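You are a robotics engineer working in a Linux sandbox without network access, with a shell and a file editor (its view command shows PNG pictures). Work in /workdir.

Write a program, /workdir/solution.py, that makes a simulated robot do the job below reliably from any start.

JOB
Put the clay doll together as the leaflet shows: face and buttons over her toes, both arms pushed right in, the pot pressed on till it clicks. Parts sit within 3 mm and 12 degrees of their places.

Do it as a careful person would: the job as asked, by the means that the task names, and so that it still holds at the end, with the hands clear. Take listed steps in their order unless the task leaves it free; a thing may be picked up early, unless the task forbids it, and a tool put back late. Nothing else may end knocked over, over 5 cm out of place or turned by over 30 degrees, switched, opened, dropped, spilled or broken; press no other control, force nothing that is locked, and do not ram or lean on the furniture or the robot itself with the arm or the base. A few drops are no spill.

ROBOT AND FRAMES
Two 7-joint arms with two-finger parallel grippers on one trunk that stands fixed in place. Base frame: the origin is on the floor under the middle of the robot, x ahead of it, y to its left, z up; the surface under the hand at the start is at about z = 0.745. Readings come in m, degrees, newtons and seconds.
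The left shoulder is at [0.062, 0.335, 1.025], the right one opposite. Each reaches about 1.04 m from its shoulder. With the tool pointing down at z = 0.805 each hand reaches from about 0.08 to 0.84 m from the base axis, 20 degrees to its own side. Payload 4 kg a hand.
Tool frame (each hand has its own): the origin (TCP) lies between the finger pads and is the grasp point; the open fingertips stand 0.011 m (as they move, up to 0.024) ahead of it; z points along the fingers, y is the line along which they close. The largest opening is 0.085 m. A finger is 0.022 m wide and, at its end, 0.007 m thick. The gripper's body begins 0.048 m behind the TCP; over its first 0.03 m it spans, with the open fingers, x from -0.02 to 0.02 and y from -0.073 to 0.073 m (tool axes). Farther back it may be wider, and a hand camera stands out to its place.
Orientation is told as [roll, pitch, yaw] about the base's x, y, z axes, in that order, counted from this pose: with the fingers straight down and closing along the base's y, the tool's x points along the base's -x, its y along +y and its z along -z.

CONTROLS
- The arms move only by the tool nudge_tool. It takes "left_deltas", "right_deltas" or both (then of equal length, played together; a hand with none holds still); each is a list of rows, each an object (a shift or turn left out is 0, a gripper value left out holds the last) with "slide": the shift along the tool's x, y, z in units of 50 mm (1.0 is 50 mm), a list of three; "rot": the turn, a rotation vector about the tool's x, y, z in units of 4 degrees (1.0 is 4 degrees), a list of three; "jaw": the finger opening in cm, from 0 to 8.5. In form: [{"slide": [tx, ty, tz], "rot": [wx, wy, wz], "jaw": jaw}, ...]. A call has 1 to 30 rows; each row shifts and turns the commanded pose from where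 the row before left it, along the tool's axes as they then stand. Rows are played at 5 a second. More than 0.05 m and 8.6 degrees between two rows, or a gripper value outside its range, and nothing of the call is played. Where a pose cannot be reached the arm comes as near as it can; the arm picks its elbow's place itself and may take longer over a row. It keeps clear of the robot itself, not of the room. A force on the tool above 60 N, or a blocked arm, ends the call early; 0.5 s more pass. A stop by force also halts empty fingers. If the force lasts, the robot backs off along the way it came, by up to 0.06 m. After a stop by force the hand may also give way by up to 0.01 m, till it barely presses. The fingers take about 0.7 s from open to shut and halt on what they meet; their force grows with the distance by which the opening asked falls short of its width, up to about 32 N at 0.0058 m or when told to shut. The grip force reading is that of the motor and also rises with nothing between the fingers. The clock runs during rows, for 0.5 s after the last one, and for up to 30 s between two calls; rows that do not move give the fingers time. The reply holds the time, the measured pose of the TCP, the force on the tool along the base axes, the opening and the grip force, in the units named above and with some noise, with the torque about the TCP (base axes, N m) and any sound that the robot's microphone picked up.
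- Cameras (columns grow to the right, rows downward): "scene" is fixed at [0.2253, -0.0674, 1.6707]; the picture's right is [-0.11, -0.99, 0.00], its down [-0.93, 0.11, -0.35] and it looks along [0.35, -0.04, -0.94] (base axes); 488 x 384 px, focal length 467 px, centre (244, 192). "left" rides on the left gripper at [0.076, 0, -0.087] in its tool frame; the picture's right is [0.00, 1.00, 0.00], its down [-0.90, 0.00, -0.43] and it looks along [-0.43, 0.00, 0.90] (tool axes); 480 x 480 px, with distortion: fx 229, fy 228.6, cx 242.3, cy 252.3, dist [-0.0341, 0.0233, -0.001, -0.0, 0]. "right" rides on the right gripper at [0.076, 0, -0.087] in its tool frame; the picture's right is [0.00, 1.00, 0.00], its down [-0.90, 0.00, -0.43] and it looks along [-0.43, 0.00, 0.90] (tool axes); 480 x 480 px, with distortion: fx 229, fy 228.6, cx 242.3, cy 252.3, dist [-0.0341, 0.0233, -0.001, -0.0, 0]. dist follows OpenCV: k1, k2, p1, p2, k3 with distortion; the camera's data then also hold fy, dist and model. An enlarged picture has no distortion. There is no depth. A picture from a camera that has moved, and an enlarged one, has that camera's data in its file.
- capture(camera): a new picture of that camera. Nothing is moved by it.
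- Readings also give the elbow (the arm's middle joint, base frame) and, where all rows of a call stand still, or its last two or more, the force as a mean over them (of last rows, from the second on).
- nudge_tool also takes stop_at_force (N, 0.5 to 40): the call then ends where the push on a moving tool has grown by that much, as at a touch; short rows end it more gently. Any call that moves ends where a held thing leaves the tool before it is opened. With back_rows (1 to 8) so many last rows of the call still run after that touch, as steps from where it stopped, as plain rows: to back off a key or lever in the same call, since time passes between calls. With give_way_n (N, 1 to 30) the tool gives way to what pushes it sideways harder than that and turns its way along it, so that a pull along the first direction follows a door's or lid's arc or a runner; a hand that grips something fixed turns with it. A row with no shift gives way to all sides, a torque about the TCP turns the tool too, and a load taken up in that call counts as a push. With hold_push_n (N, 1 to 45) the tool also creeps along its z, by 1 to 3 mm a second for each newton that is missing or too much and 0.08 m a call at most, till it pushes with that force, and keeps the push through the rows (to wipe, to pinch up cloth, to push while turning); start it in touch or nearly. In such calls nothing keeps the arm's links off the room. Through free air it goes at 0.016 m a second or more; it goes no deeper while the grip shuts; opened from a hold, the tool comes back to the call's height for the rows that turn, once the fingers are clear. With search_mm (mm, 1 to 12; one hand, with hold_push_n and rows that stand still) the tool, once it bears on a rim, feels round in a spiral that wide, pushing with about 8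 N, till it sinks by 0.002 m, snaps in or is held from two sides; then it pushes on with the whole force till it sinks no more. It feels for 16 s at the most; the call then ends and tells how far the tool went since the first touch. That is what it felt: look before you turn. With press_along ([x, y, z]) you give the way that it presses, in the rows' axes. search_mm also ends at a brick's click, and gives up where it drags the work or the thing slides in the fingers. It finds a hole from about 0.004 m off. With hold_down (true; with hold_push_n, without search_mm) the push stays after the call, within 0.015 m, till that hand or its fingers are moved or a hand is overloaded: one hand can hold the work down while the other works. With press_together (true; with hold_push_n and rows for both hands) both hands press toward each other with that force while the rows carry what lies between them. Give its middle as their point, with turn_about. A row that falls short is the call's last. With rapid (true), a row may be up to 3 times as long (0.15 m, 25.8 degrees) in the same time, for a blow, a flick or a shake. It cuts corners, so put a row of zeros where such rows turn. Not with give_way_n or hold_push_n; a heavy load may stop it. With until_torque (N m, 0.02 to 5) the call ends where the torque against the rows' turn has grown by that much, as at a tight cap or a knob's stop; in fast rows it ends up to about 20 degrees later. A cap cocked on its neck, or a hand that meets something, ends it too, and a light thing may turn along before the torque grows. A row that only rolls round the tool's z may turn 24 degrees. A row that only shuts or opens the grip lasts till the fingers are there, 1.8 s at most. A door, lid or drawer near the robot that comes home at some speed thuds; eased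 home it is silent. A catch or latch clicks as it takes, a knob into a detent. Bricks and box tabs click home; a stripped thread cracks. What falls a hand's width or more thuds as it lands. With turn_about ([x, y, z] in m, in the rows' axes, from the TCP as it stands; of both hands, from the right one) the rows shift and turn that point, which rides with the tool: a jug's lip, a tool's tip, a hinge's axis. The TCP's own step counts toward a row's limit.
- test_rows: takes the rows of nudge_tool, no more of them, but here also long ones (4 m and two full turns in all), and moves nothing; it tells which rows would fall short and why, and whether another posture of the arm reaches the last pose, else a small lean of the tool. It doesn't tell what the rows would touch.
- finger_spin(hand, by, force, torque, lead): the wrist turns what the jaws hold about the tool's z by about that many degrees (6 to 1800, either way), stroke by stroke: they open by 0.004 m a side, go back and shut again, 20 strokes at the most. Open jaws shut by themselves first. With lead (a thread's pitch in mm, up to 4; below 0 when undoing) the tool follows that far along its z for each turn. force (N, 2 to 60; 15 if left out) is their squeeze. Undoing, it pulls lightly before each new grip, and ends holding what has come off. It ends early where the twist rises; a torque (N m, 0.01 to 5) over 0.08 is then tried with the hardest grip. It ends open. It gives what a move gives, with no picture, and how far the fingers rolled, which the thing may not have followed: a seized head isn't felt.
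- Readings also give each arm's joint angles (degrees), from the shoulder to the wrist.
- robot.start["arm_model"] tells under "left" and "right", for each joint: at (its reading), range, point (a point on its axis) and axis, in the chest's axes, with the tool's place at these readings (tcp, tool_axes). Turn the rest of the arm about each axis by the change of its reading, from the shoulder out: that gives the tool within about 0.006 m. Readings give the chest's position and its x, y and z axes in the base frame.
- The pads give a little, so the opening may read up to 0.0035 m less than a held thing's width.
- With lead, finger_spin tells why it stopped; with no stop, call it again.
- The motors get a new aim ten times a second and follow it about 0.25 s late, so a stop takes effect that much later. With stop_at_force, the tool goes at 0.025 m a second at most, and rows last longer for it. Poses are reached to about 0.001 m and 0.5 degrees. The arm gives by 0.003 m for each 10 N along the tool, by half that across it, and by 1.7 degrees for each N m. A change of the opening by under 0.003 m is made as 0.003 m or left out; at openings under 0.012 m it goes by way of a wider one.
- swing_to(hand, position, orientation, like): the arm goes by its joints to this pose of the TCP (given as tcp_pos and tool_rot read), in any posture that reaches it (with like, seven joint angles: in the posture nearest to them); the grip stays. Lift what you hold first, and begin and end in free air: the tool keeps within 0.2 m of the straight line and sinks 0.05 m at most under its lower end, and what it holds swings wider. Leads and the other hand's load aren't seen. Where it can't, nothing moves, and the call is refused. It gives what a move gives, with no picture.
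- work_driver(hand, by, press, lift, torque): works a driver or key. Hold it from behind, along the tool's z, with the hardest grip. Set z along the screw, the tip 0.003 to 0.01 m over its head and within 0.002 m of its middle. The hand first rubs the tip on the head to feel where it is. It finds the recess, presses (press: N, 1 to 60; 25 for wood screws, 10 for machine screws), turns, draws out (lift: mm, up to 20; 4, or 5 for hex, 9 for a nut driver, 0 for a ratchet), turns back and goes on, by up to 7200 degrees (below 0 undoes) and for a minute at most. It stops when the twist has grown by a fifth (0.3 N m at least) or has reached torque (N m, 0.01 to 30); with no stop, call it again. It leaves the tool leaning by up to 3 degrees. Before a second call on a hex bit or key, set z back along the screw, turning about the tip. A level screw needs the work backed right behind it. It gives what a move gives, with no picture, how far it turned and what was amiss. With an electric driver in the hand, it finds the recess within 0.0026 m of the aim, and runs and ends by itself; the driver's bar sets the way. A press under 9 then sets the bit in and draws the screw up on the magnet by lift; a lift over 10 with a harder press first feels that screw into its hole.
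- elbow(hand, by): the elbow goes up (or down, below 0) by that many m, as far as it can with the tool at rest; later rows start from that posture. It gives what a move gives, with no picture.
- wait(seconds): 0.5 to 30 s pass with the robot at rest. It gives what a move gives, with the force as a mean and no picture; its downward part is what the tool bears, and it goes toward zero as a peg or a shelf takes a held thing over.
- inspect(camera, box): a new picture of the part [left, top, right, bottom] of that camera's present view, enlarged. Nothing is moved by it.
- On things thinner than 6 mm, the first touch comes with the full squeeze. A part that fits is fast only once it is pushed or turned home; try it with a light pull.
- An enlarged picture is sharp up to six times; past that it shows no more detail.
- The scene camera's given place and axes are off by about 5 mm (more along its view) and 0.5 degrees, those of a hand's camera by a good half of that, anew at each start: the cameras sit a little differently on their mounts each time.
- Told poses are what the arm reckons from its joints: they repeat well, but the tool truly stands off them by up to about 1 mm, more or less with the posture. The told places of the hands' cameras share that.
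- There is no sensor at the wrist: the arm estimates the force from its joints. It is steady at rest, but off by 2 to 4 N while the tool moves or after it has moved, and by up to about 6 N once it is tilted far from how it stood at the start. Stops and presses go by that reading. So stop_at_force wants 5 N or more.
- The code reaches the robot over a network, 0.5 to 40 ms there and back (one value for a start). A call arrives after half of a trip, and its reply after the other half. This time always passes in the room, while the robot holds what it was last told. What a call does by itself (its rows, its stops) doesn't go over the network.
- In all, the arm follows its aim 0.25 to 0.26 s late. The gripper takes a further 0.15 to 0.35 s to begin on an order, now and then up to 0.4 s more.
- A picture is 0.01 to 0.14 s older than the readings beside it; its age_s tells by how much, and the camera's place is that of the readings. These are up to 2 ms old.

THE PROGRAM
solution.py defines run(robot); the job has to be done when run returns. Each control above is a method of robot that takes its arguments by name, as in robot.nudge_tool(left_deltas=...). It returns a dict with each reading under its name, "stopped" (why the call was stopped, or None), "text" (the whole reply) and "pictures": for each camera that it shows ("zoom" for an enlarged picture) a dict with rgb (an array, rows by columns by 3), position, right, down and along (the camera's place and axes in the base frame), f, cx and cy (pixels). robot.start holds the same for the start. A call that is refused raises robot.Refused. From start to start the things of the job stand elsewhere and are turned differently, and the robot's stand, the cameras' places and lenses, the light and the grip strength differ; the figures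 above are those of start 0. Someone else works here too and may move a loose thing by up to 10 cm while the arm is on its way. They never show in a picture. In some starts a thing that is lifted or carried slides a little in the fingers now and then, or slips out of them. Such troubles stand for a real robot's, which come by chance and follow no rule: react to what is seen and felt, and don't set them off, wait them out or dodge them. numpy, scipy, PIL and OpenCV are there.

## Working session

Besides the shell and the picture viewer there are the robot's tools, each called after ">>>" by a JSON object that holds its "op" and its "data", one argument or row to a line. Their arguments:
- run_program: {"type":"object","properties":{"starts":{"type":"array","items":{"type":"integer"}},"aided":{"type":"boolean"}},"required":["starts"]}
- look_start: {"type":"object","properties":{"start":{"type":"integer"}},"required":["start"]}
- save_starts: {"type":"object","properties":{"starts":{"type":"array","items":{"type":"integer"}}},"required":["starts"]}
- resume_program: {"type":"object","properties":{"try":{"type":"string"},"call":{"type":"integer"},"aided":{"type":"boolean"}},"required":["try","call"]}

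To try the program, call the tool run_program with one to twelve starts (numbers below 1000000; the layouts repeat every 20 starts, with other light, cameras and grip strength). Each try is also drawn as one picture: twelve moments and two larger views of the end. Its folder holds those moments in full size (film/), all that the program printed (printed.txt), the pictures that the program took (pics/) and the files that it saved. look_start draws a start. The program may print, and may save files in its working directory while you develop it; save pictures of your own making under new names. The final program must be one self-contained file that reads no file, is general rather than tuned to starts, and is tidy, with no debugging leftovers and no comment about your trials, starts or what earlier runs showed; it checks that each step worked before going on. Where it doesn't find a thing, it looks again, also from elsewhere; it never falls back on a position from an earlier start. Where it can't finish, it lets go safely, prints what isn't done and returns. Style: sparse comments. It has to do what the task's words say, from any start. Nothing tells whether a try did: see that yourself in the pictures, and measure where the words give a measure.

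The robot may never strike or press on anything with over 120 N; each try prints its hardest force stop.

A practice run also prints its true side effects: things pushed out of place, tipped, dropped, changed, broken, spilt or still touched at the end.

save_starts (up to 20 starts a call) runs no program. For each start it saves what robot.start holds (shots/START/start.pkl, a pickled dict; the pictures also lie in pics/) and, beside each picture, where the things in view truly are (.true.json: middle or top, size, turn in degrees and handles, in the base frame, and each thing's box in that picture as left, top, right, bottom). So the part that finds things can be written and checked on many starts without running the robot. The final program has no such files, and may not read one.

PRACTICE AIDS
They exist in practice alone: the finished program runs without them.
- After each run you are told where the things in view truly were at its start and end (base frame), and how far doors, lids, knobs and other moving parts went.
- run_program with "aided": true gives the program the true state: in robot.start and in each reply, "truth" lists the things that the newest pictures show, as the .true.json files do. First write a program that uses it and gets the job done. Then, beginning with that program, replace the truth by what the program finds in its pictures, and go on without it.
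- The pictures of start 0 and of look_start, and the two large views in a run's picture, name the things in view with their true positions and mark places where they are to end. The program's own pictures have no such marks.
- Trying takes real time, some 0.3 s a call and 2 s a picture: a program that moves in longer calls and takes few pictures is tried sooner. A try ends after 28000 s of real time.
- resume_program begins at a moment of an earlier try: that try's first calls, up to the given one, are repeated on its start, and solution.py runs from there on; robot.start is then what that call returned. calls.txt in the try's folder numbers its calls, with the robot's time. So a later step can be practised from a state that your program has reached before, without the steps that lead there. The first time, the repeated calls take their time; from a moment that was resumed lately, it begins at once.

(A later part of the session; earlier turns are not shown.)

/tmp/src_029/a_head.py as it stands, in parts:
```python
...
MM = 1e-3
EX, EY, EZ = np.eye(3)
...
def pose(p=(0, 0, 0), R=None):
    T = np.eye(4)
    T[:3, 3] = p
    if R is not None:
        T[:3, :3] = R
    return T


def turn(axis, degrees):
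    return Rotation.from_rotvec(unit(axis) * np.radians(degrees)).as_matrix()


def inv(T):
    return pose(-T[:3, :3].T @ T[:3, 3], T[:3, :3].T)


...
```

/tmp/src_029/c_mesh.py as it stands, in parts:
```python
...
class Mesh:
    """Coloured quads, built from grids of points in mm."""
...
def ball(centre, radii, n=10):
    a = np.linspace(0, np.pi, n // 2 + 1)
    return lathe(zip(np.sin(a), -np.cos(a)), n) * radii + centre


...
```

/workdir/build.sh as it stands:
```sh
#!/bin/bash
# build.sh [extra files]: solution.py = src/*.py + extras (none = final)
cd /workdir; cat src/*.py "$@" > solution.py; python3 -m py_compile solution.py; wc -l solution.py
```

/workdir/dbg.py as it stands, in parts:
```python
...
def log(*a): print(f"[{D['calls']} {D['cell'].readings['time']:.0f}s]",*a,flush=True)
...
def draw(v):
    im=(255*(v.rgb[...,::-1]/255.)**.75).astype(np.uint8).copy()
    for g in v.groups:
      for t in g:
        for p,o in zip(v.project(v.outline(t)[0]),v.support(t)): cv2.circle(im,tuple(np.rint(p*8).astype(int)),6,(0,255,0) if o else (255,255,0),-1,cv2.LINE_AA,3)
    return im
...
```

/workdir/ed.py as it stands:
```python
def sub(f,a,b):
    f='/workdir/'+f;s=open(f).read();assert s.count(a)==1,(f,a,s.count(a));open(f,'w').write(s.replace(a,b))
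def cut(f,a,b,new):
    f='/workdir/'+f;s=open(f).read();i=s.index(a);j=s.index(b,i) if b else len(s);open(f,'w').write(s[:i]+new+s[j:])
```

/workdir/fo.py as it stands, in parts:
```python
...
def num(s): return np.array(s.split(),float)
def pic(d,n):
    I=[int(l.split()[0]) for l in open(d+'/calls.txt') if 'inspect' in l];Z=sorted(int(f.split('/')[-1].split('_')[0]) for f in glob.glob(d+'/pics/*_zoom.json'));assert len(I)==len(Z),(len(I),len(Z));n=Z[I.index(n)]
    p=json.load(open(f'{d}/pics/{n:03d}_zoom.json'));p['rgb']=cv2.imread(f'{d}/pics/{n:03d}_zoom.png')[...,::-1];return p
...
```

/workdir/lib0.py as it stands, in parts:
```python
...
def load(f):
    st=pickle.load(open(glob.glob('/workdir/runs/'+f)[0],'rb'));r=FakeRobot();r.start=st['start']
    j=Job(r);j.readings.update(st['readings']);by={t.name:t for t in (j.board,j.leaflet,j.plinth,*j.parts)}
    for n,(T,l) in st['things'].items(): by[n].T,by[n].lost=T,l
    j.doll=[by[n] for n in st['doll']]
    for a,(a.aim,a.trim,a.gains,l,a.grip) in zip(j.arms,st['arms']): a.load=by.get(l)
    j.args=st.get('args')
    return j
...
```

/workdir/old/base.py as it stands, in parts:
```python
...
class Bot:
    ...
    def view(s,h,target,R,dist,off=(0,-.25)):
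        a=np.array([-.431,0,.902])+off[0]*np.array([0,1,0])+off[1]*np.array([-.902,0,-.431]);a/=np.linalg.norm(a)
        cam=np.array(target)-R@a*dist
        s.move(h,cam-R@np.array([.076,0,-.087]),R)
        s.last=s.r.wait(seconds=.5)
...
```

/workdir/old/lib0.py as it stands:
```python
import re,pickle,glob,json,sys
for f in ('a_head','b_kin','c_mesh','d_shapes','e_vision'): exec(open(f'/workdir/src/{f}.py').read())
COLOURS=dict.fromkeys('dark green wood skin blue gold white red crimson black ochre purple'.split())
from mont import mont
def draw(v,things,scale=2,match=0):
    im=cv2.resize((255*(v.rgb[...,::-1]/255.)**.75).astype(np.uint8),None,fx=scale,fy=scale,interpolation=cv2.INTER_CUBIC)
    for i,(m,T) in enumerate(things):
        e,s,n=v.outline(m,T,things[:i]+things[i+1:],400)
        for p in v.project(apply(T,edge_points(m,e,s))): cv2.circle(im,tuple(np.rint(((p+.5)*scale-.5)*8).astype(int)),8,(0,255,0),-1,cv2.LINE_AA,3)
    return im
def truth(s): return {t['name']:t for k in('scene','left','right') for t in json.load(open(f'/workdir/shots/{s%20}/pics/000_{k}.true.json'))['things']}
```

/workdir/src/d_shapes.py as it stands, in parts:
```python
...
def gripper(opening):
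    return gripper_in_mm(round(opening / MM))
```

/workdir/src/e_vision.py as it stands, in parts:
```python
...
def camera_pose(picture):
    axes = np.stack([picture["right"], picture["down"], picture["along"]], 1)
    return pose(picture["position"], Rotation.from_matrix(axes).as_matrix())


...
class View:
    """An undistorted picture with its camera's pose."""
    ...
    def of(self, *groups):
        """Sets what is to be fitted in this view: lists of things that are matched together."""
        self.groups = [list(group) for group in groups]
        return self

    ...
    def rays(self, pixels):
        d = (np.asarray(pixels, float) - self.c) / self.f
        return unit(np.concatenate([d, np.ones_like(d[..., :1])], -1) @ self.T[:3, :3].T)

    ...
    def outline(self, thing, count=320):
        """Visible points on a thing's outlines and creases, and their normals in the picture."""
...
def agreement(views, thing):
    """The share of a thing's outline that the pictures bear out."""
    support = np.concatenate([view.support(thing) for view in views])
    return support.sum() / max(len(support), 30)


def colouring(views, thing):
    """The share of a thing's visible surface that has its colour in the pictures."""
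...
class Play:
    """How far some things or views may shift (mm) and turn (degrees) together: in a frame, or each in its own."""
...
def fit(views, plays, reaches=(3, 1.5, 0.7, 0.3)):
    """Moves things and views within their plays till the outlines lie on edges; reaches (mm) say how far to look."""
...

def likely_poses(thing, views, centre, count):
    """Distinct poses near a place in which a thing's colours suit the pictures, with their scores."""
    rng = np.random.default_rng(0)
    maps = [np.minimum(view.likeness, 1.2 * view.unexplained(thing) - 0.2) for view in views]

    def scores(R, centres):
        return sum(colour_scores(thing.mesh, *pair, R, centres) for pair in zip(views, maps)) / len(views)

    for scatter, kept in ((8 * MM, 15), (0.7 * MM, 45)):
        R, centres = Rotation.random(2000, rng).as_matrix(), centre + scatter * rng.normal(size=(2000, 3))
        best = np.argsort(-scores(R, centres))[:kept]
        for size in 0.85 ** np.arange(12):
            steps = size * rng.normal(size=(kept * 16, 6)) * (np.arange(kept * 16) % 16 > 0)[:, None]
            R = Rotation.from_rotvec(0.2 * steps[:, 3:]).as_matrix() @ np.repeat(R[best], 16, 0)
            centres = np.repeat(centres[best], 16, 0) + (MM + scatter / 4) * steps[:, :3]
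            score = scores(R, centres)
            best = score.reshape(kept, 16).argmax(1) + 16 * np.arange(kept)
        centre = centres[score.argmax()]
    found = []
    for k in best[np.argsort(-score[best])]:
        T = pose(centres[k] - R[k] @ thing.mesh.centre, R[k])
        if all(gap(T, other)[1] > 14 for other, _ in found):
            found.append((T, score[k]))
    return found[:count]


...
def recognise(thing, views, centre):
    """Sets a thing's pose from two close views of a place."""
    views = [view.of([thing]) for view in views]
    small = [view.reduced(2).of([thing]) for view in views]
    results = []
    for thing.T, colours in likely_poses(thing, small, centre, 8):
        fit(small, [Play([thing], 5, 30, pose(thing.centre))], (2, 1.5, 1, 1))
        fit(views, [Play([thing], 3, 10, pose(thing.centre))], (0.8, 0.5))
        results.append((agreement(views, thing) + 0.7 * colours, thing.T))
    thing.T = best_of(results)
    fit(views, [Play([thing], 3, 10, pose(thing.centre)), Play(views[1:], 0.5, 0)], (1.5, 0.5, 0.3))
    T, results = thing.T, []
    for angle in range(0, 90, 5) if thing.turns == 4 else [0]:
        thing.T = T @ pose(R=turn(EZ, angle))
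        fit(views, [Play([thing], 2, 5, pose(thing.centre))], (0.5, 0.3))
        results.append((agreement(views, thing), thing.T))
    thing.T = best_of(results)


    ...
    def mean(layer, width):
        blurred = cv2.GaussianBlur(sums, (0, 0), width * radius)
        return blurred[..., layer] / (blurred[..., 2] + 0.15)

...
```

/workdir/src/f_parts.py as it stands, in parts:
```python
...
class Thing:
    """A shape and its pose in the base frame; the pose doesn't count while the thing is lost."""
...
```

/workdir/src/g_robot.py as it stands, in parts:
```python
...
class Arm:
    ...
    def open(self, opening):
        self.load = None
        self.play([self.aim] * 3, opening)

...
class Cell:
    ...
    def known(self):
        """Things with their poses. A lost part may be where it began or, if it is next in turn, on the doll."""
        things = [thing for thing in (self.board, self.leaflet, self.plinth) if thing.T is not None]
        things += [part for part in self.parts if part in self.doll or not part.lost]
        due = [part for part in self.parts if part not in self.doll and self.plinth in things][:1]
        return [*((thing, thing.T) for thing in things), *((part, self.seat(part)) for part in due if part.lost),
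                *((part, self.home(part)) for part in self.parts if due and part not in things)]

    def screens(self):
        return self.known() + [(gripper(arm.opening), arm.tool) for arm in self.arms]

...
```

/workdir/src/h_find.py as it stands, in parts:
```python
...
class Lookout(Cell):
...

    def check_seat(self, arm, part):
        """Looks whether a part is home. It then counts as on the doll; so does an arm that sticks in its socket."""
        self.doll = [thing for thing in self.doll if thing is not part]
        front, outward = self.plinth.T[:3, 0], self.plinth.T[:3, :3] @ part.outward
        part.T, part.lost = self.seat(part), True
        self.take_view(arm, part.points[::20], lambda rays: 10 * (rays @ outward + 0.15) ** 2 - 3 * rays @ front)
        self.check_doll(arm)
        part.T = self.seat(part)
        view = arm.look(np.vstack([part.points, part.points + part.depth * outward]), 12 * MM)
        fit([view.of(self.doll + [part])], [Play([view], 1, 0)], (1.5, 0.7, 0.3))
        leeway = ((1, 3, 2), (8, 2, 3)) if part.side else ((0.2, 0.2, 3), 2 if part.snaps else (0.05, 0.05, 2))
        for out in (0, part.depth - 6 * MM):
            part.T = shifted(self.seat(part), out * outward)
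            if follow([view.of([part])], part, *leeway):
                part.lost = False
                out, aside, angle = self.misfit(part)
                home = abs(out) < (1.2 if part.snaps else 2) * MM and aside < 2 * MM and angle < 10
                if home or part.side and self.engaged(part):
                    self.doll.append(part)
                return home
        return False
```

```bash
cd /workdir && for s in 36 34 23; do echo == $s; grep -E 'FOUND' runs/035_start$s/log.txt | sed -E 's/np.float64//g; s/([0-9]\.[0-9]{3})[0-9]+/\1/g' | cut -c1-170; done; ./lg 035_start34 80 170 travel | cut -c1-150
```

```text
== 36
[83 137s] FOUND raised arm [ 527.31 -322.33  802.24] [-2.15  0.19 -0.07] TRUE d[-0.59 -1.21 -0.94] yaw 0.0 tilt 2 True ((0.000), (0.315))
[94 160s] FOUND lowered arm [ 527.29 -348.25  802.28] [ 1.78 -0.08 -0.42] TRUE d[0.58 0.62 0.51] yaw 0.0 tilt 2 True ((0.000), (0.338))
[151 296s] FOUND skirt [519.73 -16.7  798.71] [ 156.69   23.68 -171.02] TRUE d[ -0.71   4.51 -10.32] yaw 0.0 tilt 0 0 ((0.038), (158.704))
[160 315s] FOUND belt [424.14  68.36 765.12] [  0.13   0.5  179.62] TRUE d[ 1.1  -1.63  2.12] yaw 0.0 tilt 0 0 ((0.004), (179.655))
[169 335s] FOUND bodice [529.23  69.45 764.99] [  0.42  -0.1  179.29] TRUE d[ 1.55 -0.43  1.99] yaw 0.0 tilt 0 0 ((0.004), (179.320))
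[189 377s] FOUND necklace [422.28  -9.95 761.69] [ -0.04   0.8  -90.07] TRUE d[-0.71  0.   -0.81] yaw 0.0 tilt 0 0 ((0.001), (90.045))
[199 396s] FOUND pad [ 422.4  -340.19  762.59] [-0.24 -0.18 89.91] TRUE d[-0.62 -0.2   0.09] yaw 0.0 tilt 0 0 ((0.001), (89.941))
== 34
[84 132s] FOUND raised arm [ 678.13 -122.18  802.26] [-2.85  0.54  5.33] TRUE d[-0.31 -0.74 -1.  ] yaw 0.0 tilt 2 True ((0.001), (5.520))
[93 152s] FOUND lowered arm [ 677.6  -148.42  803.31] [ 1.61 -0.05 -0.32] TRUE d[0.89 0.4  1.56] yaw 0.0 tilt 2 True ((0.001), (0.378))
[214 470s] NOTFOUND skirt
[224 492s] FOUND belt [573.03 270.   763.15] [ -0.56   0.17 -89.88] TRUE d[ 0.07 -0.01  0.15] yaw 0.0 tilt 0 0 ((0.000), (89.807))
[235 517s] FOUND bodice [677.86 269.92 762.7 ] [-0.1   0.08  0.02] TRUE d[-0.41 -0.05 -0.3 ] yaw 0.0 tilt 0 0 ((0.000), (0.159))
[250 556s] FOUND necklace [572.84 189.67 762.39] [-0.28  0.44 89.94] TRUE d[-0.18 -0.3  -0.11] yaw 0.0 tilt 0 0 ((0.000), (90.017))
[259 576s] FOUND pad [ 572.21 -139.75  757.56] [-23.67   2.55  -4.75] TRUE d[-0.53  1.64 -5.24] yaw 0.0 tilt 0 0 ((0.005), (24.155))
== 23
[111 194s] FOUND raised arm [ 627.43 -171.36  804.25] [-1.93 -0.08 -0.27] TRUE d[-0.58 -0.34  1.1 ] yaw 0.0 tilt 2 True ((0.001), (0.187))
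[121 217s] FOUND lowered arm [ 628.21 -197.83  804.45] [ 1.5  -0.26 -0.78] TRUE d[1.51 1.02 2.68] yaw 0.0 tilt 2 True ((0.002), (0.837))
[156 305s] FOUND skirt [622.45 136.7  805.55] [ 176.69   27.5  -127.43] TRUE d[ 0.31  6.72 -4.59] yaw 0.0 tilt 0 0 ((0.044), (156.862))
[165 324s] FOUND belt [522.61 221.01 763.2 ] [  0.3    0.43 -89.95] TRUE d[-0.42  0.98  0.2 ] yaw 0.0 tilt 0 0 ((0.002), (89.918))
[173 341s] FOUND bodice [627.51 220.93 762.68] [-0.01 -0.06  0.29] TRUE d[-0.8   0.93 -0.32] yaw 0.0 tilt 0 0 ((0.001), (0.330))
[181 357s] FOUND necklace [515.07 135.   761.37] [ 87.08  -7.87 126.54] TRUE d[-5.11 -2.94 -4.45] yaw 0.0 tilt 0 0 ((0.009), (147.139))
[191 380s] FOUND pad [ 523.36 -191.47  762.82] [ -1.01 -29.82 -90.09] TRUE d[ 0.43  0.27 -0.14] yaw 0.0 tilt 0 0 ((0.003), (94.107))
[80 122s] sightings raised arm [[712.5 -132.5 756.9]
[84 132s] present 0.65 0.76 raised arm [678.13 -122.18 802.26] [-2.85 0.54 5.33] d[-0.31 -0.74 -1.] yaw 0.0 tilt 2
[84 132s] FOUND raised arm [678.13 -122.18 802.26] [-2.85 0.54 5.33] d[-0.31 -0.74 -1.] yaw 0.0 tilt 2 True (np.float64(0.0012151878682982386), np.flo
[84 132s] >>> FIND
[89 142s] sightings lowered arm [[702.5 -145. 763.6]
[93 152s] present 0.77 0.79 lowered arm [677.6 -148.42 803.31] [1.61 -0.05 -0.32] d[0.89 0.4 1.56] yaw 0.0 tilt 2
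[93 152s] FOUND lowered arm [677.6 -148.42 803.31] [1.61 -0.05 -0.32] d[0.89 0.4 1.56] yaw 0.0 tilt 2 True (np.float64(0.0014958367817076443), np.floa
[93 152s] >>> FIND
[98 162s] sightings skirt [[687.5 190. 765.]
 [147.5 375. 765.]
[102 173s] present 0.38 0.80 skirt [677.52 191.62 777.18] [174.71 -17.34 -56.87] d[1.65 -5.85 -34.58] yaw 0.0 tilt 0
[108 193s] ABSENT 0.05 0.62 skirt [119.98 401.25 811.86] [-176.49 -27.48 80.07] d[-557.55 222.85 1.72] yaw 0.0 tilt 0
[117 214s] ABSENT 0.06 0.47 skirt [941.54 217.25 758.56] [60.44 -13.35 -110.01] d[244.08 37.37 -17.45] yaw 0.0 tilt 0
[123 229s] sightings skirt [[680. 192.5 765.]
[127 237s] ABSENT 0.29 0.80 skirt [675.65 194.18 780.52] [-152.63 1.96 -158.09] d[2.64 -6.2 -29.67] yaw 0.0 tilt 0
[134 259s] ABSENT 0.03 0.68 skirt [145.51 -5.57 813.35] [-178.49 -9.26 24.35] d[-529.1 -193.31 0.68] yaw 0.0 tilt 0
[140 278s] ABSENT 0.08 0.69 skirt [130.34 -139.48 810.21] [173.26 -0.04 167.24] d[-547.03 -326.61 -2.61] yaw 0.0 tilt 0
[145 288s] sightings skirt [[682.5 192.5 765.]
 [147.5 377.5 765.]]
[150 304s] present 0.38 0.82 skirt [677.02 191.2 776.73] [-162.04 -3.84 -148.01] d[1.75 -6.18 -35.] yaw 0.0 tilt 0
[159 324s] ABSENT 0.08 0.28 skirt [949.3 221.64 764.01] [61.72 -12.14 -105.41] d[250.74 39.89 -12.4] yaw 0.0 tilt 0
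[167 349s] ABSENT 0.05 0.51 skirt [109.09 420.19 769.42] [40.26 -17.86 36.26] d[-564.07 213.7 -0.42] yaw 0.0 tilt 0
 [132.5 375. 765.]
 [125. 247.5 765.]]
```

```bash
cd /workdir && sed -n '/^def toes/,/^def make_head/p' src/d_shapes.py; cat > rc.py <<'E'
exec(open('fo.py').read())
def rcases(pats):
  for d in sorted(sum((glob.glob('runs/'+p) for p in pats),[])):
    try: L=open(d+'/log.txt').read()
    except: continue
    m=re.search(r"\[(\d+) \d+s\] === SAVED survey",L)
    if not m: continue
    I=[int(l.split()[0]) for l in open(d+'/calls.txt') if 'inspect' in l];on=0
    for l in L.split('\n'):
        if 'sightings' in l: on=1
        if 'GRASP' in l or 'SAVED' in l or 'TROUBLE in find' in l: on=0
        x=re.search(r'\[(\d+) \d+s\] (present|ABSENT) (\S+) (\S+) ([a-z ]+) \[(.*?)\] \[(.*?)\] TRUE d\[(.*?)\] yaw (\S+) tilt (\d+)',l)
        if not(x and on) or np.linalg.norm(num(x[8]))>40: continue
        yield d,m[1],[c for c in I if c<=int(x[1])][-2:],x.groups()
def setup(case):
    d,s,cs,x=case;j=load(f'{d[5:]}/state_{s}.pkl');p=next(q for q in j.parts if q.name==x[4])
    p.T=pose(num(x[5])*MM,Rotation.from_euler('xyz',num(x[6]),degrees=True).as_matrix());c=p.centre-num(x[7])*MM;p.lost=True
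    P=[pic(d,k) for k in cs];L=open(d+'/log.txt').read();a=j.arms[re.findall(r'travel (\w+)',L[:L.index(f'[{x[0]} ')])[-1]=='right']
    V=[View(q,camera_pose(q)@a.trim,a.gains,j.known()+[(gripper(.085),camera_pose(q)@inv(a.mount))]) for q in P]
    return j,p,V,c
def one(case):
    j,p,V,c=setup(case);x=case[3];t=time.process_time()
    o,r=V[0].T[:3,3],[v.rays(v.size/2) for v in V];s=np.linalg.lstsq(np.stack([r[0],-r[1]],1),V[1].T[:3,3]-o,rcond=None)[0];place=o+s[0]*r[0]
    recognise(p,V,place);R=p.T[:3,:3];tilt=np.degrees(np.arccos(R[2,2]));tilt=min(tilt,180-tilt) if p.flat else tilt
    yaw=(np.degrees(np.arctan2(R[1,0],R[0,0]))-float(x[8])+180/p.turns)%(360/p.turns)-180/p.turns
    return case[0][5:],x[0],p.name,round(agreement(V,p),2),round(float(np.linalg.norm(p.centre-c))*1000,1),round(tilt-int(x[9])),round(yaw) if int(x[9])<5 else 0,round(time.process_time()-t,1)
def test(pats,all=0):
    from multiprocessing import Pool
    with Pool(8) as P: R=P.map(one,list(rcases(pats)))
    bad=[r for r in R if r[4]>4 or abs(r[5])>6 or abs(r[6])>8]
    for r in R if all else bad: print(*r)
    print(len(bad),'bad of',len(R),'cpu',np.mean([r[-1] for r in R]))
E
cat > t1.py <<'E'
exec(open('rc.py').read())
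test(['035*','03[34]*','030*'])
E
nproc; time ./py t1.py
```

```text
def toes():
    return [(ball((-33.7, y, 15.6), (4.8, 4.6, 4.3), 16), "skin") for y in (-7, 7)]


def make_plinth():
    disc = lathe([(0, 0), (38, 0), (40, 1.5), (40, 11.1), (38.1, 14), (0, 14)], 48)
    rod = lathe([(-3, 14), (-3, 152.2), (-2.15, 153), (2.15, 153), (2.15, 159), (1.1, 160), (0, 160)], 16)
    return Mesh((disc, "green"), (rod, "wood"), *toes())


def make_skirt():
    wall = smooth([(28.2, 0), (28.1, 10), (26.7, 20), (23.7, 30), (19.5, 40), (13.6, 50)], 13)
    grid = lathe([(-HOLE, 50), (-HOLE, 0), *wall, (-HOLE, 50)], 72)
    pleats = np.cos(12 * np.arctan2(grid[2, :, 1], grid[2, :, 0])) * smooth([0.8, 0.3, 0], 13)[:, None]
    grid[2:-1, :, :2] *= 1 + (pleats / wall[:, :1])[..., None]
    return Mesh((grid, ["dark"] + ["blue"] * 14))


def make_ring(radius, height, colour, trim):
    wall = [(radius - 1.5, 0), (radius, 1.5), (radius, height - 1.5), (radius - 1.5, height)]
    return Mesh((lathe([(-HOLE, height), (-HOLE, 0), *wall, (-HOLE, height)]), ["dark"] + [colour] * 5), *trim)


def make_bodice():
    wall = [*smooth([(13.75, 0), (15.55, 9), (16.6, 18), (16.85, 24.9)], 8), (13.05, 32)]
    grid = lathe([(-HOLE, 32), (-HOLE, 0), *wall, (-HOLE, 32)])
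    grid[2:-1, :, 0] *= 0.77
    socket = lathe([(-2.83, SOCKET[1]), (0, SOCKET[1] + 1)], 4)
    sockets = [(socket @ turn(EX, a).T + SOCKET[2] * EZ, "dark") for a in (-90, 90)]
    buttons = [(ball((-x, 0, 6 + 6 * k), 1.6), "gold") for k, x in enumerate((11.6, 12.05, 12, 11.65))]
    return Mesh((grid, ["dark"] + ["crimson"] * 10), *sockets, *buttons)


def make_head():
2
030_start31 363 head 0.35 14.8 -3 0 1.7
033_start16 62 head 0.61 7.3 -47 0 1.8
033_start16 361 head 0.58 7.4 -50 0 1.8
034_start16 62 head 0.55 7.2 -47 0 1.7
034_start36 672 pad 0.9 0.6 -179 0 2.3
035_start23 130 skirt 0.4 35.1 161 -32 2.3
035_start23 139 skirt 0.26 20.7 144 40 2.4
035_start23 150 skirt 0.42 34.2 167 29 2.3
035_start23 156 skirt 0.42 12.1 97 9 2.3
035_start23 191 pad 0.48 11.0 33 14 2.1
035_start34 102 skirt 0.34 27.7 141 29 2.5
035_start34 127 skirt 0.28 24.0 145 4 2.4
035_start34 150 skirt 0.34 34.8 156 -2 2.3
035_start34 176 skirt 0.31 20.0 33 33 2.4
035_start34 199 skirt 0.33 33.2 156 19 2.5
035_start34 259 pad 0.46 7.4 23 7 2.3
035_start36 107 skirt 0.29 31.3 153 26 2.5
035_start36 113 skirt 0.34 21.0 154 41 2.3
035_start36 125 skirt 0.23 16.9 147 33 2.5
035_start36 130 skirt 0.37 6.6 133 42 2.3
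035_start36 143 skirt 0.24 16.8 145 -32 2.4
035_start36 151 skirt 0.39 13.6 147 -18 2.3
22 bad of 92 cpu 1.943478260869565
real	1m34.584s
user	2m57.931s
sys	0m8.270s
```

```bash
cd /workdir && cat > e1.py <<'E'
from ed import *
v='src/e_vision.py'
sub(v,'''def likely_poses(thing, views, centre, count):
    """Distinct poses near a place in which a thing's colours suit the pictures, with their scores."""
    rng = np.random.default_rng(0)
''','''def likely_poses(thing, views, centre, count, upright=False):
    """Distinct poses near a place in which a thing's colours suit the pictures, with their scores."""
    rng, axes = np.random.default_rng(0), EZ if upright else np.ones(3)
''')
sub(v,'''        R, centres = Rotation.random(2000, rng).as_matrix(), centre + scatter * rng.normal(size=(2000, 3))
''','''        R = Rotation.from_quat(rng.normal(size=(2000, 4)) * [*axes, 1]).as_matrix()
        centres = centre + scatter * rng.normal(size=(2000, 3))
''')
sub(v,"Rotation.from_rotvec(0.2 * steps[:, 3:])","Rotation.from_rotvec(0.2 * axes * steps[:, 3:])")
sub(v,"in likely_poses(thing, small, centre, 8):","in likely_poses(thing, small, centre, 8) + likely_poses(thing, small, centre, 4, upright=True):")
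E
python3 e1.py; cat > t1.py <<'E'
exec(open('rc.py').read())
test(['035*','03[34]*16','030*31'])
ims=[]
for c in rcases(['035_start34','034_start16','030_start31','035_start36']):
    if (c[0][5:],c[3][0]) in (('035_start34','102'),('034_start16','62'),('030_start31','363'),('035_start36','169')):
        j,p,V,cc=setup(c);recognise(p,V,cc);ims.append(np.hstack([draw(v) for v in V]))
cv2.imwrite('/tmp/a.png',cv2.resize(np.vstack([np.hstack(ims[:2]),np.hstack(ims[2:4])]),None,fx=.75,fy=.75))
E
./py t1.py
```

```text
030_start31 363 head 0.35 14.8 -3 0 2.7
033_start16 62 head 0.61 7.3 -47 0 2.8
033_start16 361 head 0.58 7.4 -50 0 2.7
034_start16 62 head 0.55 7.2 -47 0 2.7
035_start23 156 skirt 0.88 1.1 1 -30 3.8
035_start36 113 skirt 0.51 6.7 4 -26 3.7
035_start36 151 skirt 0.39 13.6 147 -18 3.6
7 bad of 49 cpu 3.3183673469387753
```

View /tmp/a.png

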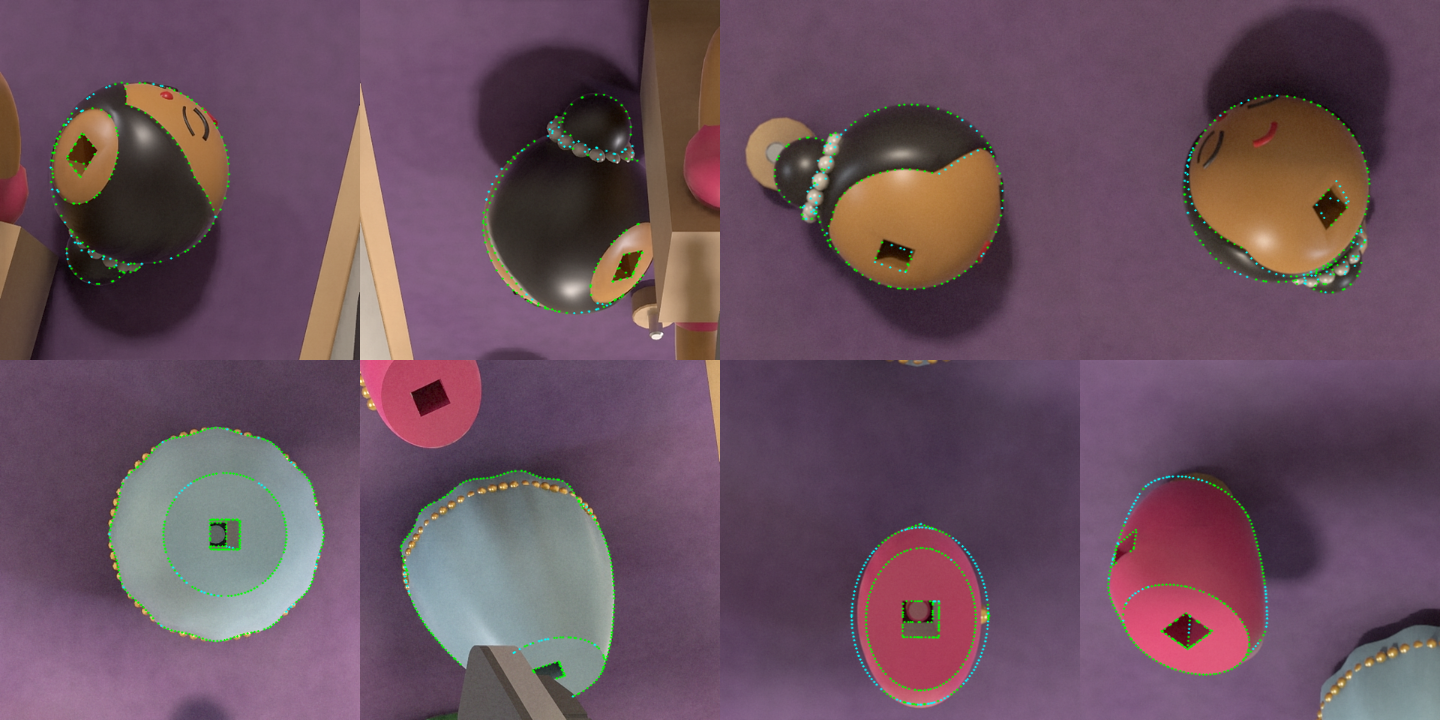

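```bash
cd /workdir && cat > e1.py <<'E'
from ed import *
d='src/d_shapes.py'
sub(d,'''    buttons = [(ball((-x, 0, 6 + 6 * k), 1.6), "gold") for k, x in enumerate((11.6, 12.05, 12, 11.65))]
''','')
sub(d,"*sockets, *buttons)","*sockets, *buttons())")
sub(d,"def make_bodice():",'''def buttons():
    return [(ball((-x, 0, 6 + 6 * k), 1.6), "gold") for k, x in enumerate((11.6, 12.05, 12, 11.65))]


def make_bodice():''')
E
python3 e1.py; cat > t1.py <<'E'
exec(open('fo.py').read())
R=[]
for d in sorted(glob.glob('runs/029_start*')+glob.glob('runs/03[0-4]_start*')):
    try: L=open(d+'/log.txt').read()
    except: continue
    m=re.search(r"\[(\d+) \d+s\] === SAVED bodice",L)
    if not m: continue
    j=load(f'{d[5:]}/state_{m[1]}.pkl');a=j.arms[re.findall(r'travel (\w+)',L[:m.start()])[-1]=='right'];q=pic(d,int(m[1]));p=j.bodice
    v=View(q,camera_pose(q)@a.trim,a.gains,j.screens()).of([p]);fit([v],[Play([v],1,0)],(1.5,.7,.3))
    b=Thing('b',Mesh(*buttons()),T=p.T);o=[Thing('b',Mesh(*buttons()),T=p.T@pose((0.2*MM,y*MM,0))) for y in (-4,4)]
    R.append([colouring([v],b),agreement([v],b),max(colouring([v],x) for x in o),max(agreement([v],x) for x in o)])
R=np.array(R);print(len(R));print(np.sort(R,0)[[0,1,2,len(R)//2,-2,-1]])
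E
./py t1.py
```

```text
42
[[0.18 0.37 0.   0.  ]
 [0.19 0.4  0.   0.  ]
 [0.24 0.43 0.   0.  ]
 [0.34 0.6  0.   0.  ]
 [0.4  0.83 0.   0.13]
 [0.4  0.87 0.   0.13]]
```

```bash
cd /workdir && cat > e1.py <<'E'
from ed import *
h='src/h_find.py'
sub(h,'''                part.lost = False
                out, aside''','''                part.lost = False
                if part is self.bodice and not self.buttons_show(view):
                    part.T = part.T @ pose(R=turn(EZ, 180))
                out, aside''')
sub(h,'''    def check_seat(self''','''    def buttons_show(self, view):
        row = Thing("buttons", Mesh(*buttons()), T=self.bodice.T)
        return len(view.outline(row)[0]) < 20 or agreement([view], row) + colouring([view], row) > 0.22

    def check_seat(self''')
E
python3 e1.py; ./build.sh dbg.py
```

```text
2159 solution.py
```

>>> {"op": "run_program", "data": {
  "starts": [36,60,61,62,63,67,70],
  "aided": true
}}

```text
start 36: the program ran to its end; ended at 2048 s after 1199 calls; force stops 0; side effects: dl plinth tipped; picture: runs/036_start36/film.png
truly, at the start (base frame, m): doll skirt middle [0.528, -0.01, 0.788], turned -90.0 degrees; doll belt middle [0.423, 0.07, 0.767], turned -90.0 degrees; doll bodice middle [0.528, 0.07, 0.779], turned -90.0 degrees; doll necklace middle [0.423, -0.01, 0.766], turned -90.0 degrees; doll head middle [0.444, -0.269, 0.773], turned -127.0 degrees; head pad middle [0.423, -0.34, 0.766], turned -90.0 degrees; raised arm middle [0.528, -0.314, 0.83], turned -90.0 degrees; lowered arm middle [0.52, -0.353, 0.789], turned -90.0 degrees; doll pot middle [0.592, -0.244, 0.767], turned -46.0 degrees; doll plinth middle [0.478, -0.135, 0.835], turned -90.0 degrees; doll board middle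 [0.478, -0.135, 0.778], turned -90.0 degrees; doll leaflet middle [0.749, -0.099, 0.878], turned -96.0 degrees; orange t-shirt middle [0.621, 0.304, 0.777], its own corners (two of the hem, then the upper outer ends) [[0.542, 0.3, 0.746], [0.614, 0.308, 0.746], [0.67, 0.206, 0.746], [0.566, 0.381, 0.746]], the middle of its top edge [0.705, 0.282, 0.75], 20% lying open
truly, at the end (base frame, m): doll skirt middle [0.487, -0.487, 0.778], turned -173.0 degrees; doll belt middle [0.493, -0.515, 0.774], turned -173.0 degrees; doll bodice middle [0.497, -0.534, 0.771], turned -171.0 degrees; doll necklace middle [0.502, -0.553, 0.768], turned -173.0 degrees; doll head middle [0.51, -0.572, 0.762], turned -178.0 degrees; raised arm middle [0.533, -0.561, 0.778], turned -165.0 degrees; lowered arm middle [0.491, -0.136, 0.763], turned 121.0 degrees; doll plinth middle [0.495, -0.526, 0.773], turned -173.0 degrees; orange t-shirt middle [0.621, 0.304, 0.777], its own corners (two of the hem, then the upper outer ends) [[0.542, 0.3, 0.746], [0.614, 0.308, 0.746], [0.67, 0.206, 0.746], [0.566, 0.381, 0.746]], the middle of its top edge [0.705, 0.282, 0.75], 20% lying open; doll board middle [0.478, -0.135, 0.778], turned -90.0 degrees
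the doll isn't where it was. | the doll isn't where it was. | the doll isn't where it was. | the doll isn't where it was. | the lowered arm isn't where it was. | the lowered arm isn't where it was. | the doll isn't where it was. | the doll isn't where it was. | the doll isn't where it was. | the doll isn't where it was. | the doll isn't where it was. | Not done: lowered arm (the doll isn't where it was). 3675s cpu 337s 390MB

start 60: the program ran to its end; ended at 1136 s after 771 calls; force stops 0; side effects: none; picture: runs/036_start60/film.png
truly, at the start (base frame, m): doll skirt middle [0.628, 0.04, 0.788], turned -90.0 degrees; doll belt middle [0.523, 0.12, 0.767], turned -90.0 degrees; doll bodice middle [0.628, 0.12, 0.779], turned -90.0 degrees; doll necklace middle [0.523, 0.04, 0.766], turned -90.0 degrees; doll head middle [0.48, -0.193, 0.772], turned 12.0 degrees; head pad middle [0.523, -0.29, 0.766], turned -90.0 degrees; raised arm middle [0.628, -0.264, 0.83], turned -90.0 degrees; lowered arm middle [0.62, -0.303, 0.789], turned -90.0 degrees; doll pot middle [0.681, -0.128, 0.767], turned -16.0 degrees; doll plinth middle [0.578, -0.085, 0.835], turned -90.0 degrees; doll board middle [0.578, -0.085, 0.778], turned -90.0 degrees; orange t-shirt middle [0.721, 0.355, 0.777], its own corners (two of the hem, then the upper outer ends) [[0.642, 0.35, 0.746], [0.714, 0.358, 0.746], [0.77, 0.256, 0.746], [0.666, 0.432, 0.746]], the middle of its top edge [0.805, 0.332, 0.75], 20% lying open; doll leaflet middle [0.854, -0.045, 0.878], turned -82.0 degrees
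truly, at the end (base frame, m): doll skirt middle [0.579, -0.086, 0.794], turned -92.0 degrees; doll belt middle [0.579, -0.086, 0.823], turned -92.0 degrees; doll bodice middle [0.578, -0.086, 0.843], turned -94.0 degrees; doll necklace middle [0.578, -0.086, 0.862], turned -94.0 degrees; doll head middle [0.583, -0.086, 0.883], turned -94.0 degrees; raised arm middle [0.581, -0.063, 0.877], turned -97.0 degrees; lowered arm middle [0.568, -0.108, 0.835], turned -93.0 degrees; doll pot middle [0.578, -0.086, 0.92], turned -26.0 degrees; orange t-shirt middle [0.721, 0.355, 0.777], its own corners (two of the hem, then the upper outer ends) [[0.642, 0.35, 0.746], [0.714, 0.358, 0.746], [0.77, 0.256, 0.746], [0.666, 0.432, 0.746]], the middle of its top edge [0.805, 0.332, 0.75], 20% lying open; doll plinth middle [0.578, -0.086, 0.835], turned -92.0 degrees; doll board middle [0.578, -0.085, 0.778], turned -90.0 degrees
The doll is together. 1877s cpu 137s 350MB

start 61: the program ran to its end; ended at 1506 s after 946 calls; force stops 0; side effects: dl plinth tipped; picture: runs/036_start61/film.png
truly, at the start (base frame, m): doll skirt middle [0.628, 0.09, 0.788], turned -90.0 degrees; doll belt middle [0.523, 0.17, 0.767], turned -90.0 degrees; doll bodice middle [0.628, 0.17, 0.779], turned -90.0 degrees; doll necklace middle [0.523, 0.09, 0.766], turned -90.0 degrees; doll head middle [0.727, 0.021, 0.761], turned -47.0 degrees; head pad middle [0.523, -0.24, 0.766], turned -90.0 degrees; raised arm middle [0.628, -0.214, 0.83], turned -90.0 degrees; lowered arm middle [0.62, -0.253, 0.789], turned -90.0 degrees; doll pot middle [0.647, -0.138, 0.767], turned -77.0 degrees; doll plinth middle [0.578, -0.035, 0.835], turned -90.0 degrees; doll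 board middle [0.578, -0.035, 0.778], turned -90.0 degrees
truly, at the end (base frame, m): doll skirt middle [0.509, -0.129, 0.789], turned 144.0 degrees; doll belt middle [0.525, -0.105, 0.784], turned 144.0 degrees; doll bodice middle [0.536, -0.089, 0.781], turned 144.0 degrees; doll necklace middle [0.547, -0.073, 0.778], turned 144.0 degrees; doll head middle [0.559, -0.056, 0.78], turned 144.0 degrees; head pad middle [0.57, -0.039, 0.772], turned 144.0 degrees; raised arm middle [0.574, -0.076, 0.77], turned 142.0 degrees; lowered arm middle [0.512, -0.084, 0.778], turned 146.0 degrees; doll pot middle [0.579, -0.026, 0.769], turned 104.0 degrees; doll plinth middle [0.531, -0.096, 0.783], turned 144.0 degrees; orange t-shirt middle [0.721, 0.404, 0.777], its own corners (two of the hem, then the upper outer ends) [[0.642, 0.4, 0.746], [0.714, 0.408, 0.746], [0.77, 0.306, 0.746], [0.666, 0.481, 0.746]], the middle of its top edge [0.805, 0.382, 0.75], 20% lying open; doll board middle [0.578, -0.035, 0.778], turned -90.0 degrees
not right home: raised arm. | the doll isn't where it was. | not right home: pot. | the doll isn't where it was. | the doll isn't where it was. | the doll isn't where it was. | the doll isn't where it was. | the doll isn't where it was. | the doll isn't where it was. | the doll isn't where it was. | the doll isn't where it was. | the doll isn't where it was. | Not done: pot (the doll isn't where it was). 3184s cpu 257s 380MB

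start 62: the program ran to its end; ended at 1183 s after 798 calls; force stops 0; side effects: none; picture: runs/036_start62/film.png
truly, at the start (base frame, m): doll skirt middle [0.678, 0.14, 0.788], turned -90.0 degrees; doll belt middle [0.573, 0.22, 0.767], turned -90.0 degrees; doll bodice middle [0.678, 0.22, 0.779], turned -90.0 degrees; doll necklace middle [0.573, 0.14, 0.766], turned -90.0 degrees; doll head middle [0.623, -0.103, 0.772], turned -19.0 degrees; head pad middle [0.573, -0.19, 0.766], turned -90.0 degrees; raised arm middle [0.678, -0.164, 0.83], turned -90.0 degrees; lowered arm middle [0.67, -0.203, 0.789], turned -90.0 degrees; doll pot middle [0.709, -0.031, 0.767], turned -13.0 degrees; doll plinth middle [0.628, 0.015, 0.835], turned -90.0 degrees; doll board middle [0.628, 0.015, 0.778], turned -90.0 degrees; doll leaflet middle [0.899, 0.075, 0.878], turned -88.0 degrees; orange t-shirt middle [0.771, 0.455, 0.777], its own corners (two of the hem, then the upper outer ends) [[0.692, 0.45, 0.746], [0.764, 0.458, 0.746], [0.82, 0.356, 0.746], [0.716, 0.532, 0.746]], the middle of its top edge [0.855, 0.432, 0.75], 20% lying open
truly, at the end (base frame, m): doll skirt middle [0.627, 0.013, 0.794], turned -88.0 degrees; doll belt middle [0.627, 0.013, 0.823], turned -89.0 degrees; doll bodice middle [0.627, 0.013, 0.843], turned -88.0 degrees; doll necklace middle [0.627, 0.013, 0.862], turned -88.0 degrees; doll head middle [0.632, 0.013, 0.883], turned -88.0 degrees; raised arm middle [0.628, 0.037, 0.876], turned -91.0 degrees; lowered arm middle [0.62, -0.01, 0.835], turned -85.0 degrees; doll pot middle [0.627, 0.013, 0.92], turned -7.0 degrees; doll plinth middle [0.627, 0.013, 0.835], turned -88.0 degrees; doll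 board middle [0.628, 0.015, 0.778], turned -90.0 degrees; orange t-shirt middle [0.771, 0.455, 0.777], its own corners (two of the hem, then the upper outer ends) [[0.692, 0.45, 0.746], [0.764, 0.458, 0.746], [0.82, 0.356, 0.746], [0.716, 0.532, 0.746]], the middle of its top edge [0.855, 0.432, 0.75], 20% lying open
The doll is together. 1986s cpu 144s 352MB

start 63: the program ran to its end; ended at 1103 s after 760 calls; force stops 0; side effects: none; picture: runs/036_start63/film.png
truly, at the start (base frame, m): doll skirt middle [0.628, 0.14, 0.788], turned -90.0 degrees; doll belt middle [0.523, 0.22, 0.767], turned -90.0 degrees; doll bodice middle [0.628, 0.22, 0.779], turned -90.0 degrees; doll necklace middle [0.523, 0.14, 0.766], turned -90.0 degrees; doll head middle [0.724, -0.1, 0.762], turned -81.0 degrees; head pad middle [0.523, -0.19, 0.766], turned -90.0 degrees; raised arm middle [0.628, -0.164, 0.83], turned -90.0 degrees; lowered arm middle [0.62, -0.203, 0.789], turned -90.0 degrees; doll pot middle [0.584, -0.099, 0.767], turned -134.0 degrees; doll plinth middle [0.578, 0.015, 0.835], turned -90.0 degrees; doll board middle [0.578, 0.015, 0.778], turned -90.0 degrees; orange t-shirt middle [0.721, 0.455, 0.777], its own corners (two of the hem, then the upper outer ends) [[0.642, 0.45, 0.746], [0.714, 0.458, 0.746], [0.77, 0.356, 0.746], [0.666, 0.532, 0.746]], the middle of its top edge [0.805, 0.432, 0.75], 20% lying open; doll leaflet middle [0.847, 0.015, 0.878], turned -89.0 degrees
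truly, at the end (base frame, m): doll skirt middle [0.58, 0.015, 0.794], turned -90.0 degrees; doll belt middle [0.58, 0.015, 0.823], turned -90.0 degrees; doll bodice middle [0.579, 0.015, 0.843], turned -90.0 degrees; doll necklace middle [0.579, 0.015, 0.862], turned -90.0 degrees; doll head middle [0.584, 0.015, 0.883], turned -90.0 degrees; raised arm middle [0.581, 0.038, 0.876], turned -93.0 degrees; lowered arm middle [0.571, -0.007, 0.834], turned -90.0 degrees; doll pot middle [0.579, 0.015, 0.92], turned -53.0 degrees; doll plinth middle [0.579, 0.015, 0.835], turned -90.0 degrees; orange t-shirt middle [0.721, 0.455, 0.777], its own corners (two of the hem, then the upper outer ends) [[0.642, 0.45, 0.746], [0.714, 0.458, 0.746], [0.77, 0.356, 0.746], [0.666, 0.532, 0.746]], the middle of its top edge [0.805, 0.432, 0.75], 20% lying open; doll board middle [0.578, 0.015, 0.778], turned -90.0 degrees
The doll is together. 1864s cpu 140s 346MB

start 67: the program ran to its end; ended at 1129 s after 763 calls; force stops 0; side effects: none; picture: runs/036_start67/film.png
truly, at the start (base frame, m): doll skirt middle [0.528, 0.04, 0.788], turned -90.0 degrees; doll belt middle [0.423, 0.12, 0.767], turned -90.0 degrees; doll bodice middle [0.528, 0.12, 0.779], turned -90.0 degrees; doll necklace middle [0.423, 0.04, 0.766], turned -90.0 degrees; doll head middle [0.619, -0.228, 0.762], turned -156.0 degrees; head pad middle [0.423, -0.29, 0.766], turned -90.0 degrees; raised arm middle [0.528, -0.264, 0.83], turned -90.0 degrees; lowered arm middle [0.52, -0.303, 0.789], turned -90.0 degrees; doll pot middle [0.638, -0.13, 0.759], turned -94.0 degrees; doll plinth middle [0.478, -0.085, 0.835], turned -90.0 degrees; doll board middle [0.478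, -0.085, 0.778], turned -90.0 degrees; orange t-shirt middle [0.621, 0.355, 0.777], its own corners (two of the hem, then the upper outer ends) [[0.542, 0.35, 0.746], [0.614, 0.358, 0.746], [0.67, 0.256, 0.746], [0.566, 0.432, 0.746]], the middle of its top edge [0.705, 0.332, 0.75], 20% lying open; doll leaflet middle [0.746, -0.087, 0.878], turned -90.0 degrees
truly, at the end (base frame, m): doll skirt middle [0.478, -0.086, 0.794], turned -88.0 degrees; doll belt middle [0.478, -0.086, 0.823], turned -88.0 degrees; doll bodice middle [0.478, -0.086, 0.843], turned -88.0 degrees; doll necklace middle [0.478, -0.086, 0.862], turned -88.0 degrees; doll head middle [0.483, -0.086, 0.883], turned -88.0 degrees; head pad middle [0.478, -0.086, 0.903], turned -88.0 degrees; raised arm middle [0.478, -0.063, 0.876], turned -90.0 degrees; lowered arm middle [0.471, -0.109, 0.835], turned -87.0 degrees; doll pot middle [0.478, -0.087, 0.92], turned -42.0 degrees; orange t-shirt middle [0.621, 0.355, 0.777], its own corners (two of the hem, then the upper outer ends) [[0.542, 0.35, 0.746], [0.614, 0.358, 0.746], [0.67, 0.256, 0.746], [0.566, 0.432, 0.746]], the middle of its top edge [0.705, 0.332, 0.75], 20% lying open; doll plinth middle [0.478, -0.087, 0.835], turned -88.0 degrees; doll board middle [0.478, -0.085, 0.778], turned -90.0 degrees; doll leaflet middle [0.746, -0.087, 0.878], turned -90.0 degrees
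The doll is together. 1782s cpu 150s 344MB

start 70: the program ran to its end; ended at 1100 s after 757 calls; force stops 0; side effects: none; picture: runs/036_start70/film.png
truly, at the start (base frame, m): doll skirt middle [0.678, 0.09, 0.788], turned -90.0 degrees; doll belt middle [0.573, 0.17, 0.767], turned -90.0 degrees; doll bodice middle [0.678, 0.17, 0.779], turned -90.0 degrees; doll necklace middle [0.573, 0.09, 0.766], turned -90.0 degrees; doll head middle [0.723, -0.033, 0.772], turned 175.0 degrees; head pad middle [0.573, -0.24, 0.766], turned -90.0 degrees; raised arm middle [0.678, -0.214, 0.83], turned -90.0 degrees; lowered arm middle [0.67, -0.253, 0.789], turned -90.0 degrees; doll pot middle [0.767, -0.185, 0.76], turned 93.0 degrees; doll plinth middle [0.628, -0.035, 0.835], turned -90.0 degrees; doll board middle [0.628, -0.035, 0.778], turned -90.0 degrees; orange t-shirt middle [0.771, 0.405, 0.777], its own corners (two of the hem, then the upper outer ends) [[0.692, 0.4, 0.746], [0.764, 0.408, 0.746], [0.82, 0.306, 0.746], [0.716, 0.482, 0.746]], the middle of its top edge [0.855, 0.382, 0.75], 20% lying open
truly, at the end (base frame, m): doll skirt middle [0.628, -0.034, 0.794], turned -89.0 degrees; doll belt middle [0.628, -0.034, 0.823], turned -89.0 degrees; doll bodice middle [0.628, -0.034, 0.843], turned -88.0 degrees; doll necklace middle [0.628, -0.034, 0.862], turned -88.0 degrees; doll head middle [0.633, -0.034, 0.883], turned -88.0 degrees; head pad middle [0.628, -0.034, 0.903], turned -89.0 degrees; raised arm middle [0.628, -0.011, 0.876], turned -91.0 degrees; lowered arm middle [0.62, -0.056, 0.835], turned -87.0 degrees; doll pot middle [0.628, -0.034, 0.92], turned 71.0 degrees; doll plinth middle [0.628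, -0.034, 0.835], turned -89.0 degrees; doll board middle [0.628, -0.035, 0.778], turned -90.0 degrees; orange t-shirt middle [0.771, 0.405, 0.777], its own corners (two of the hem, then the upper outer ends) [[0.692, 0.4, 0.746], [0.764, 0.408, 0.746], [0.82, 0.306, 0.746], [0.716, 0.482, 0.746]], the middle of its top edge [0.855, 0.382, 0.75], 20% lying open
The doll is together. 1844s cpu 134s 350MB
```

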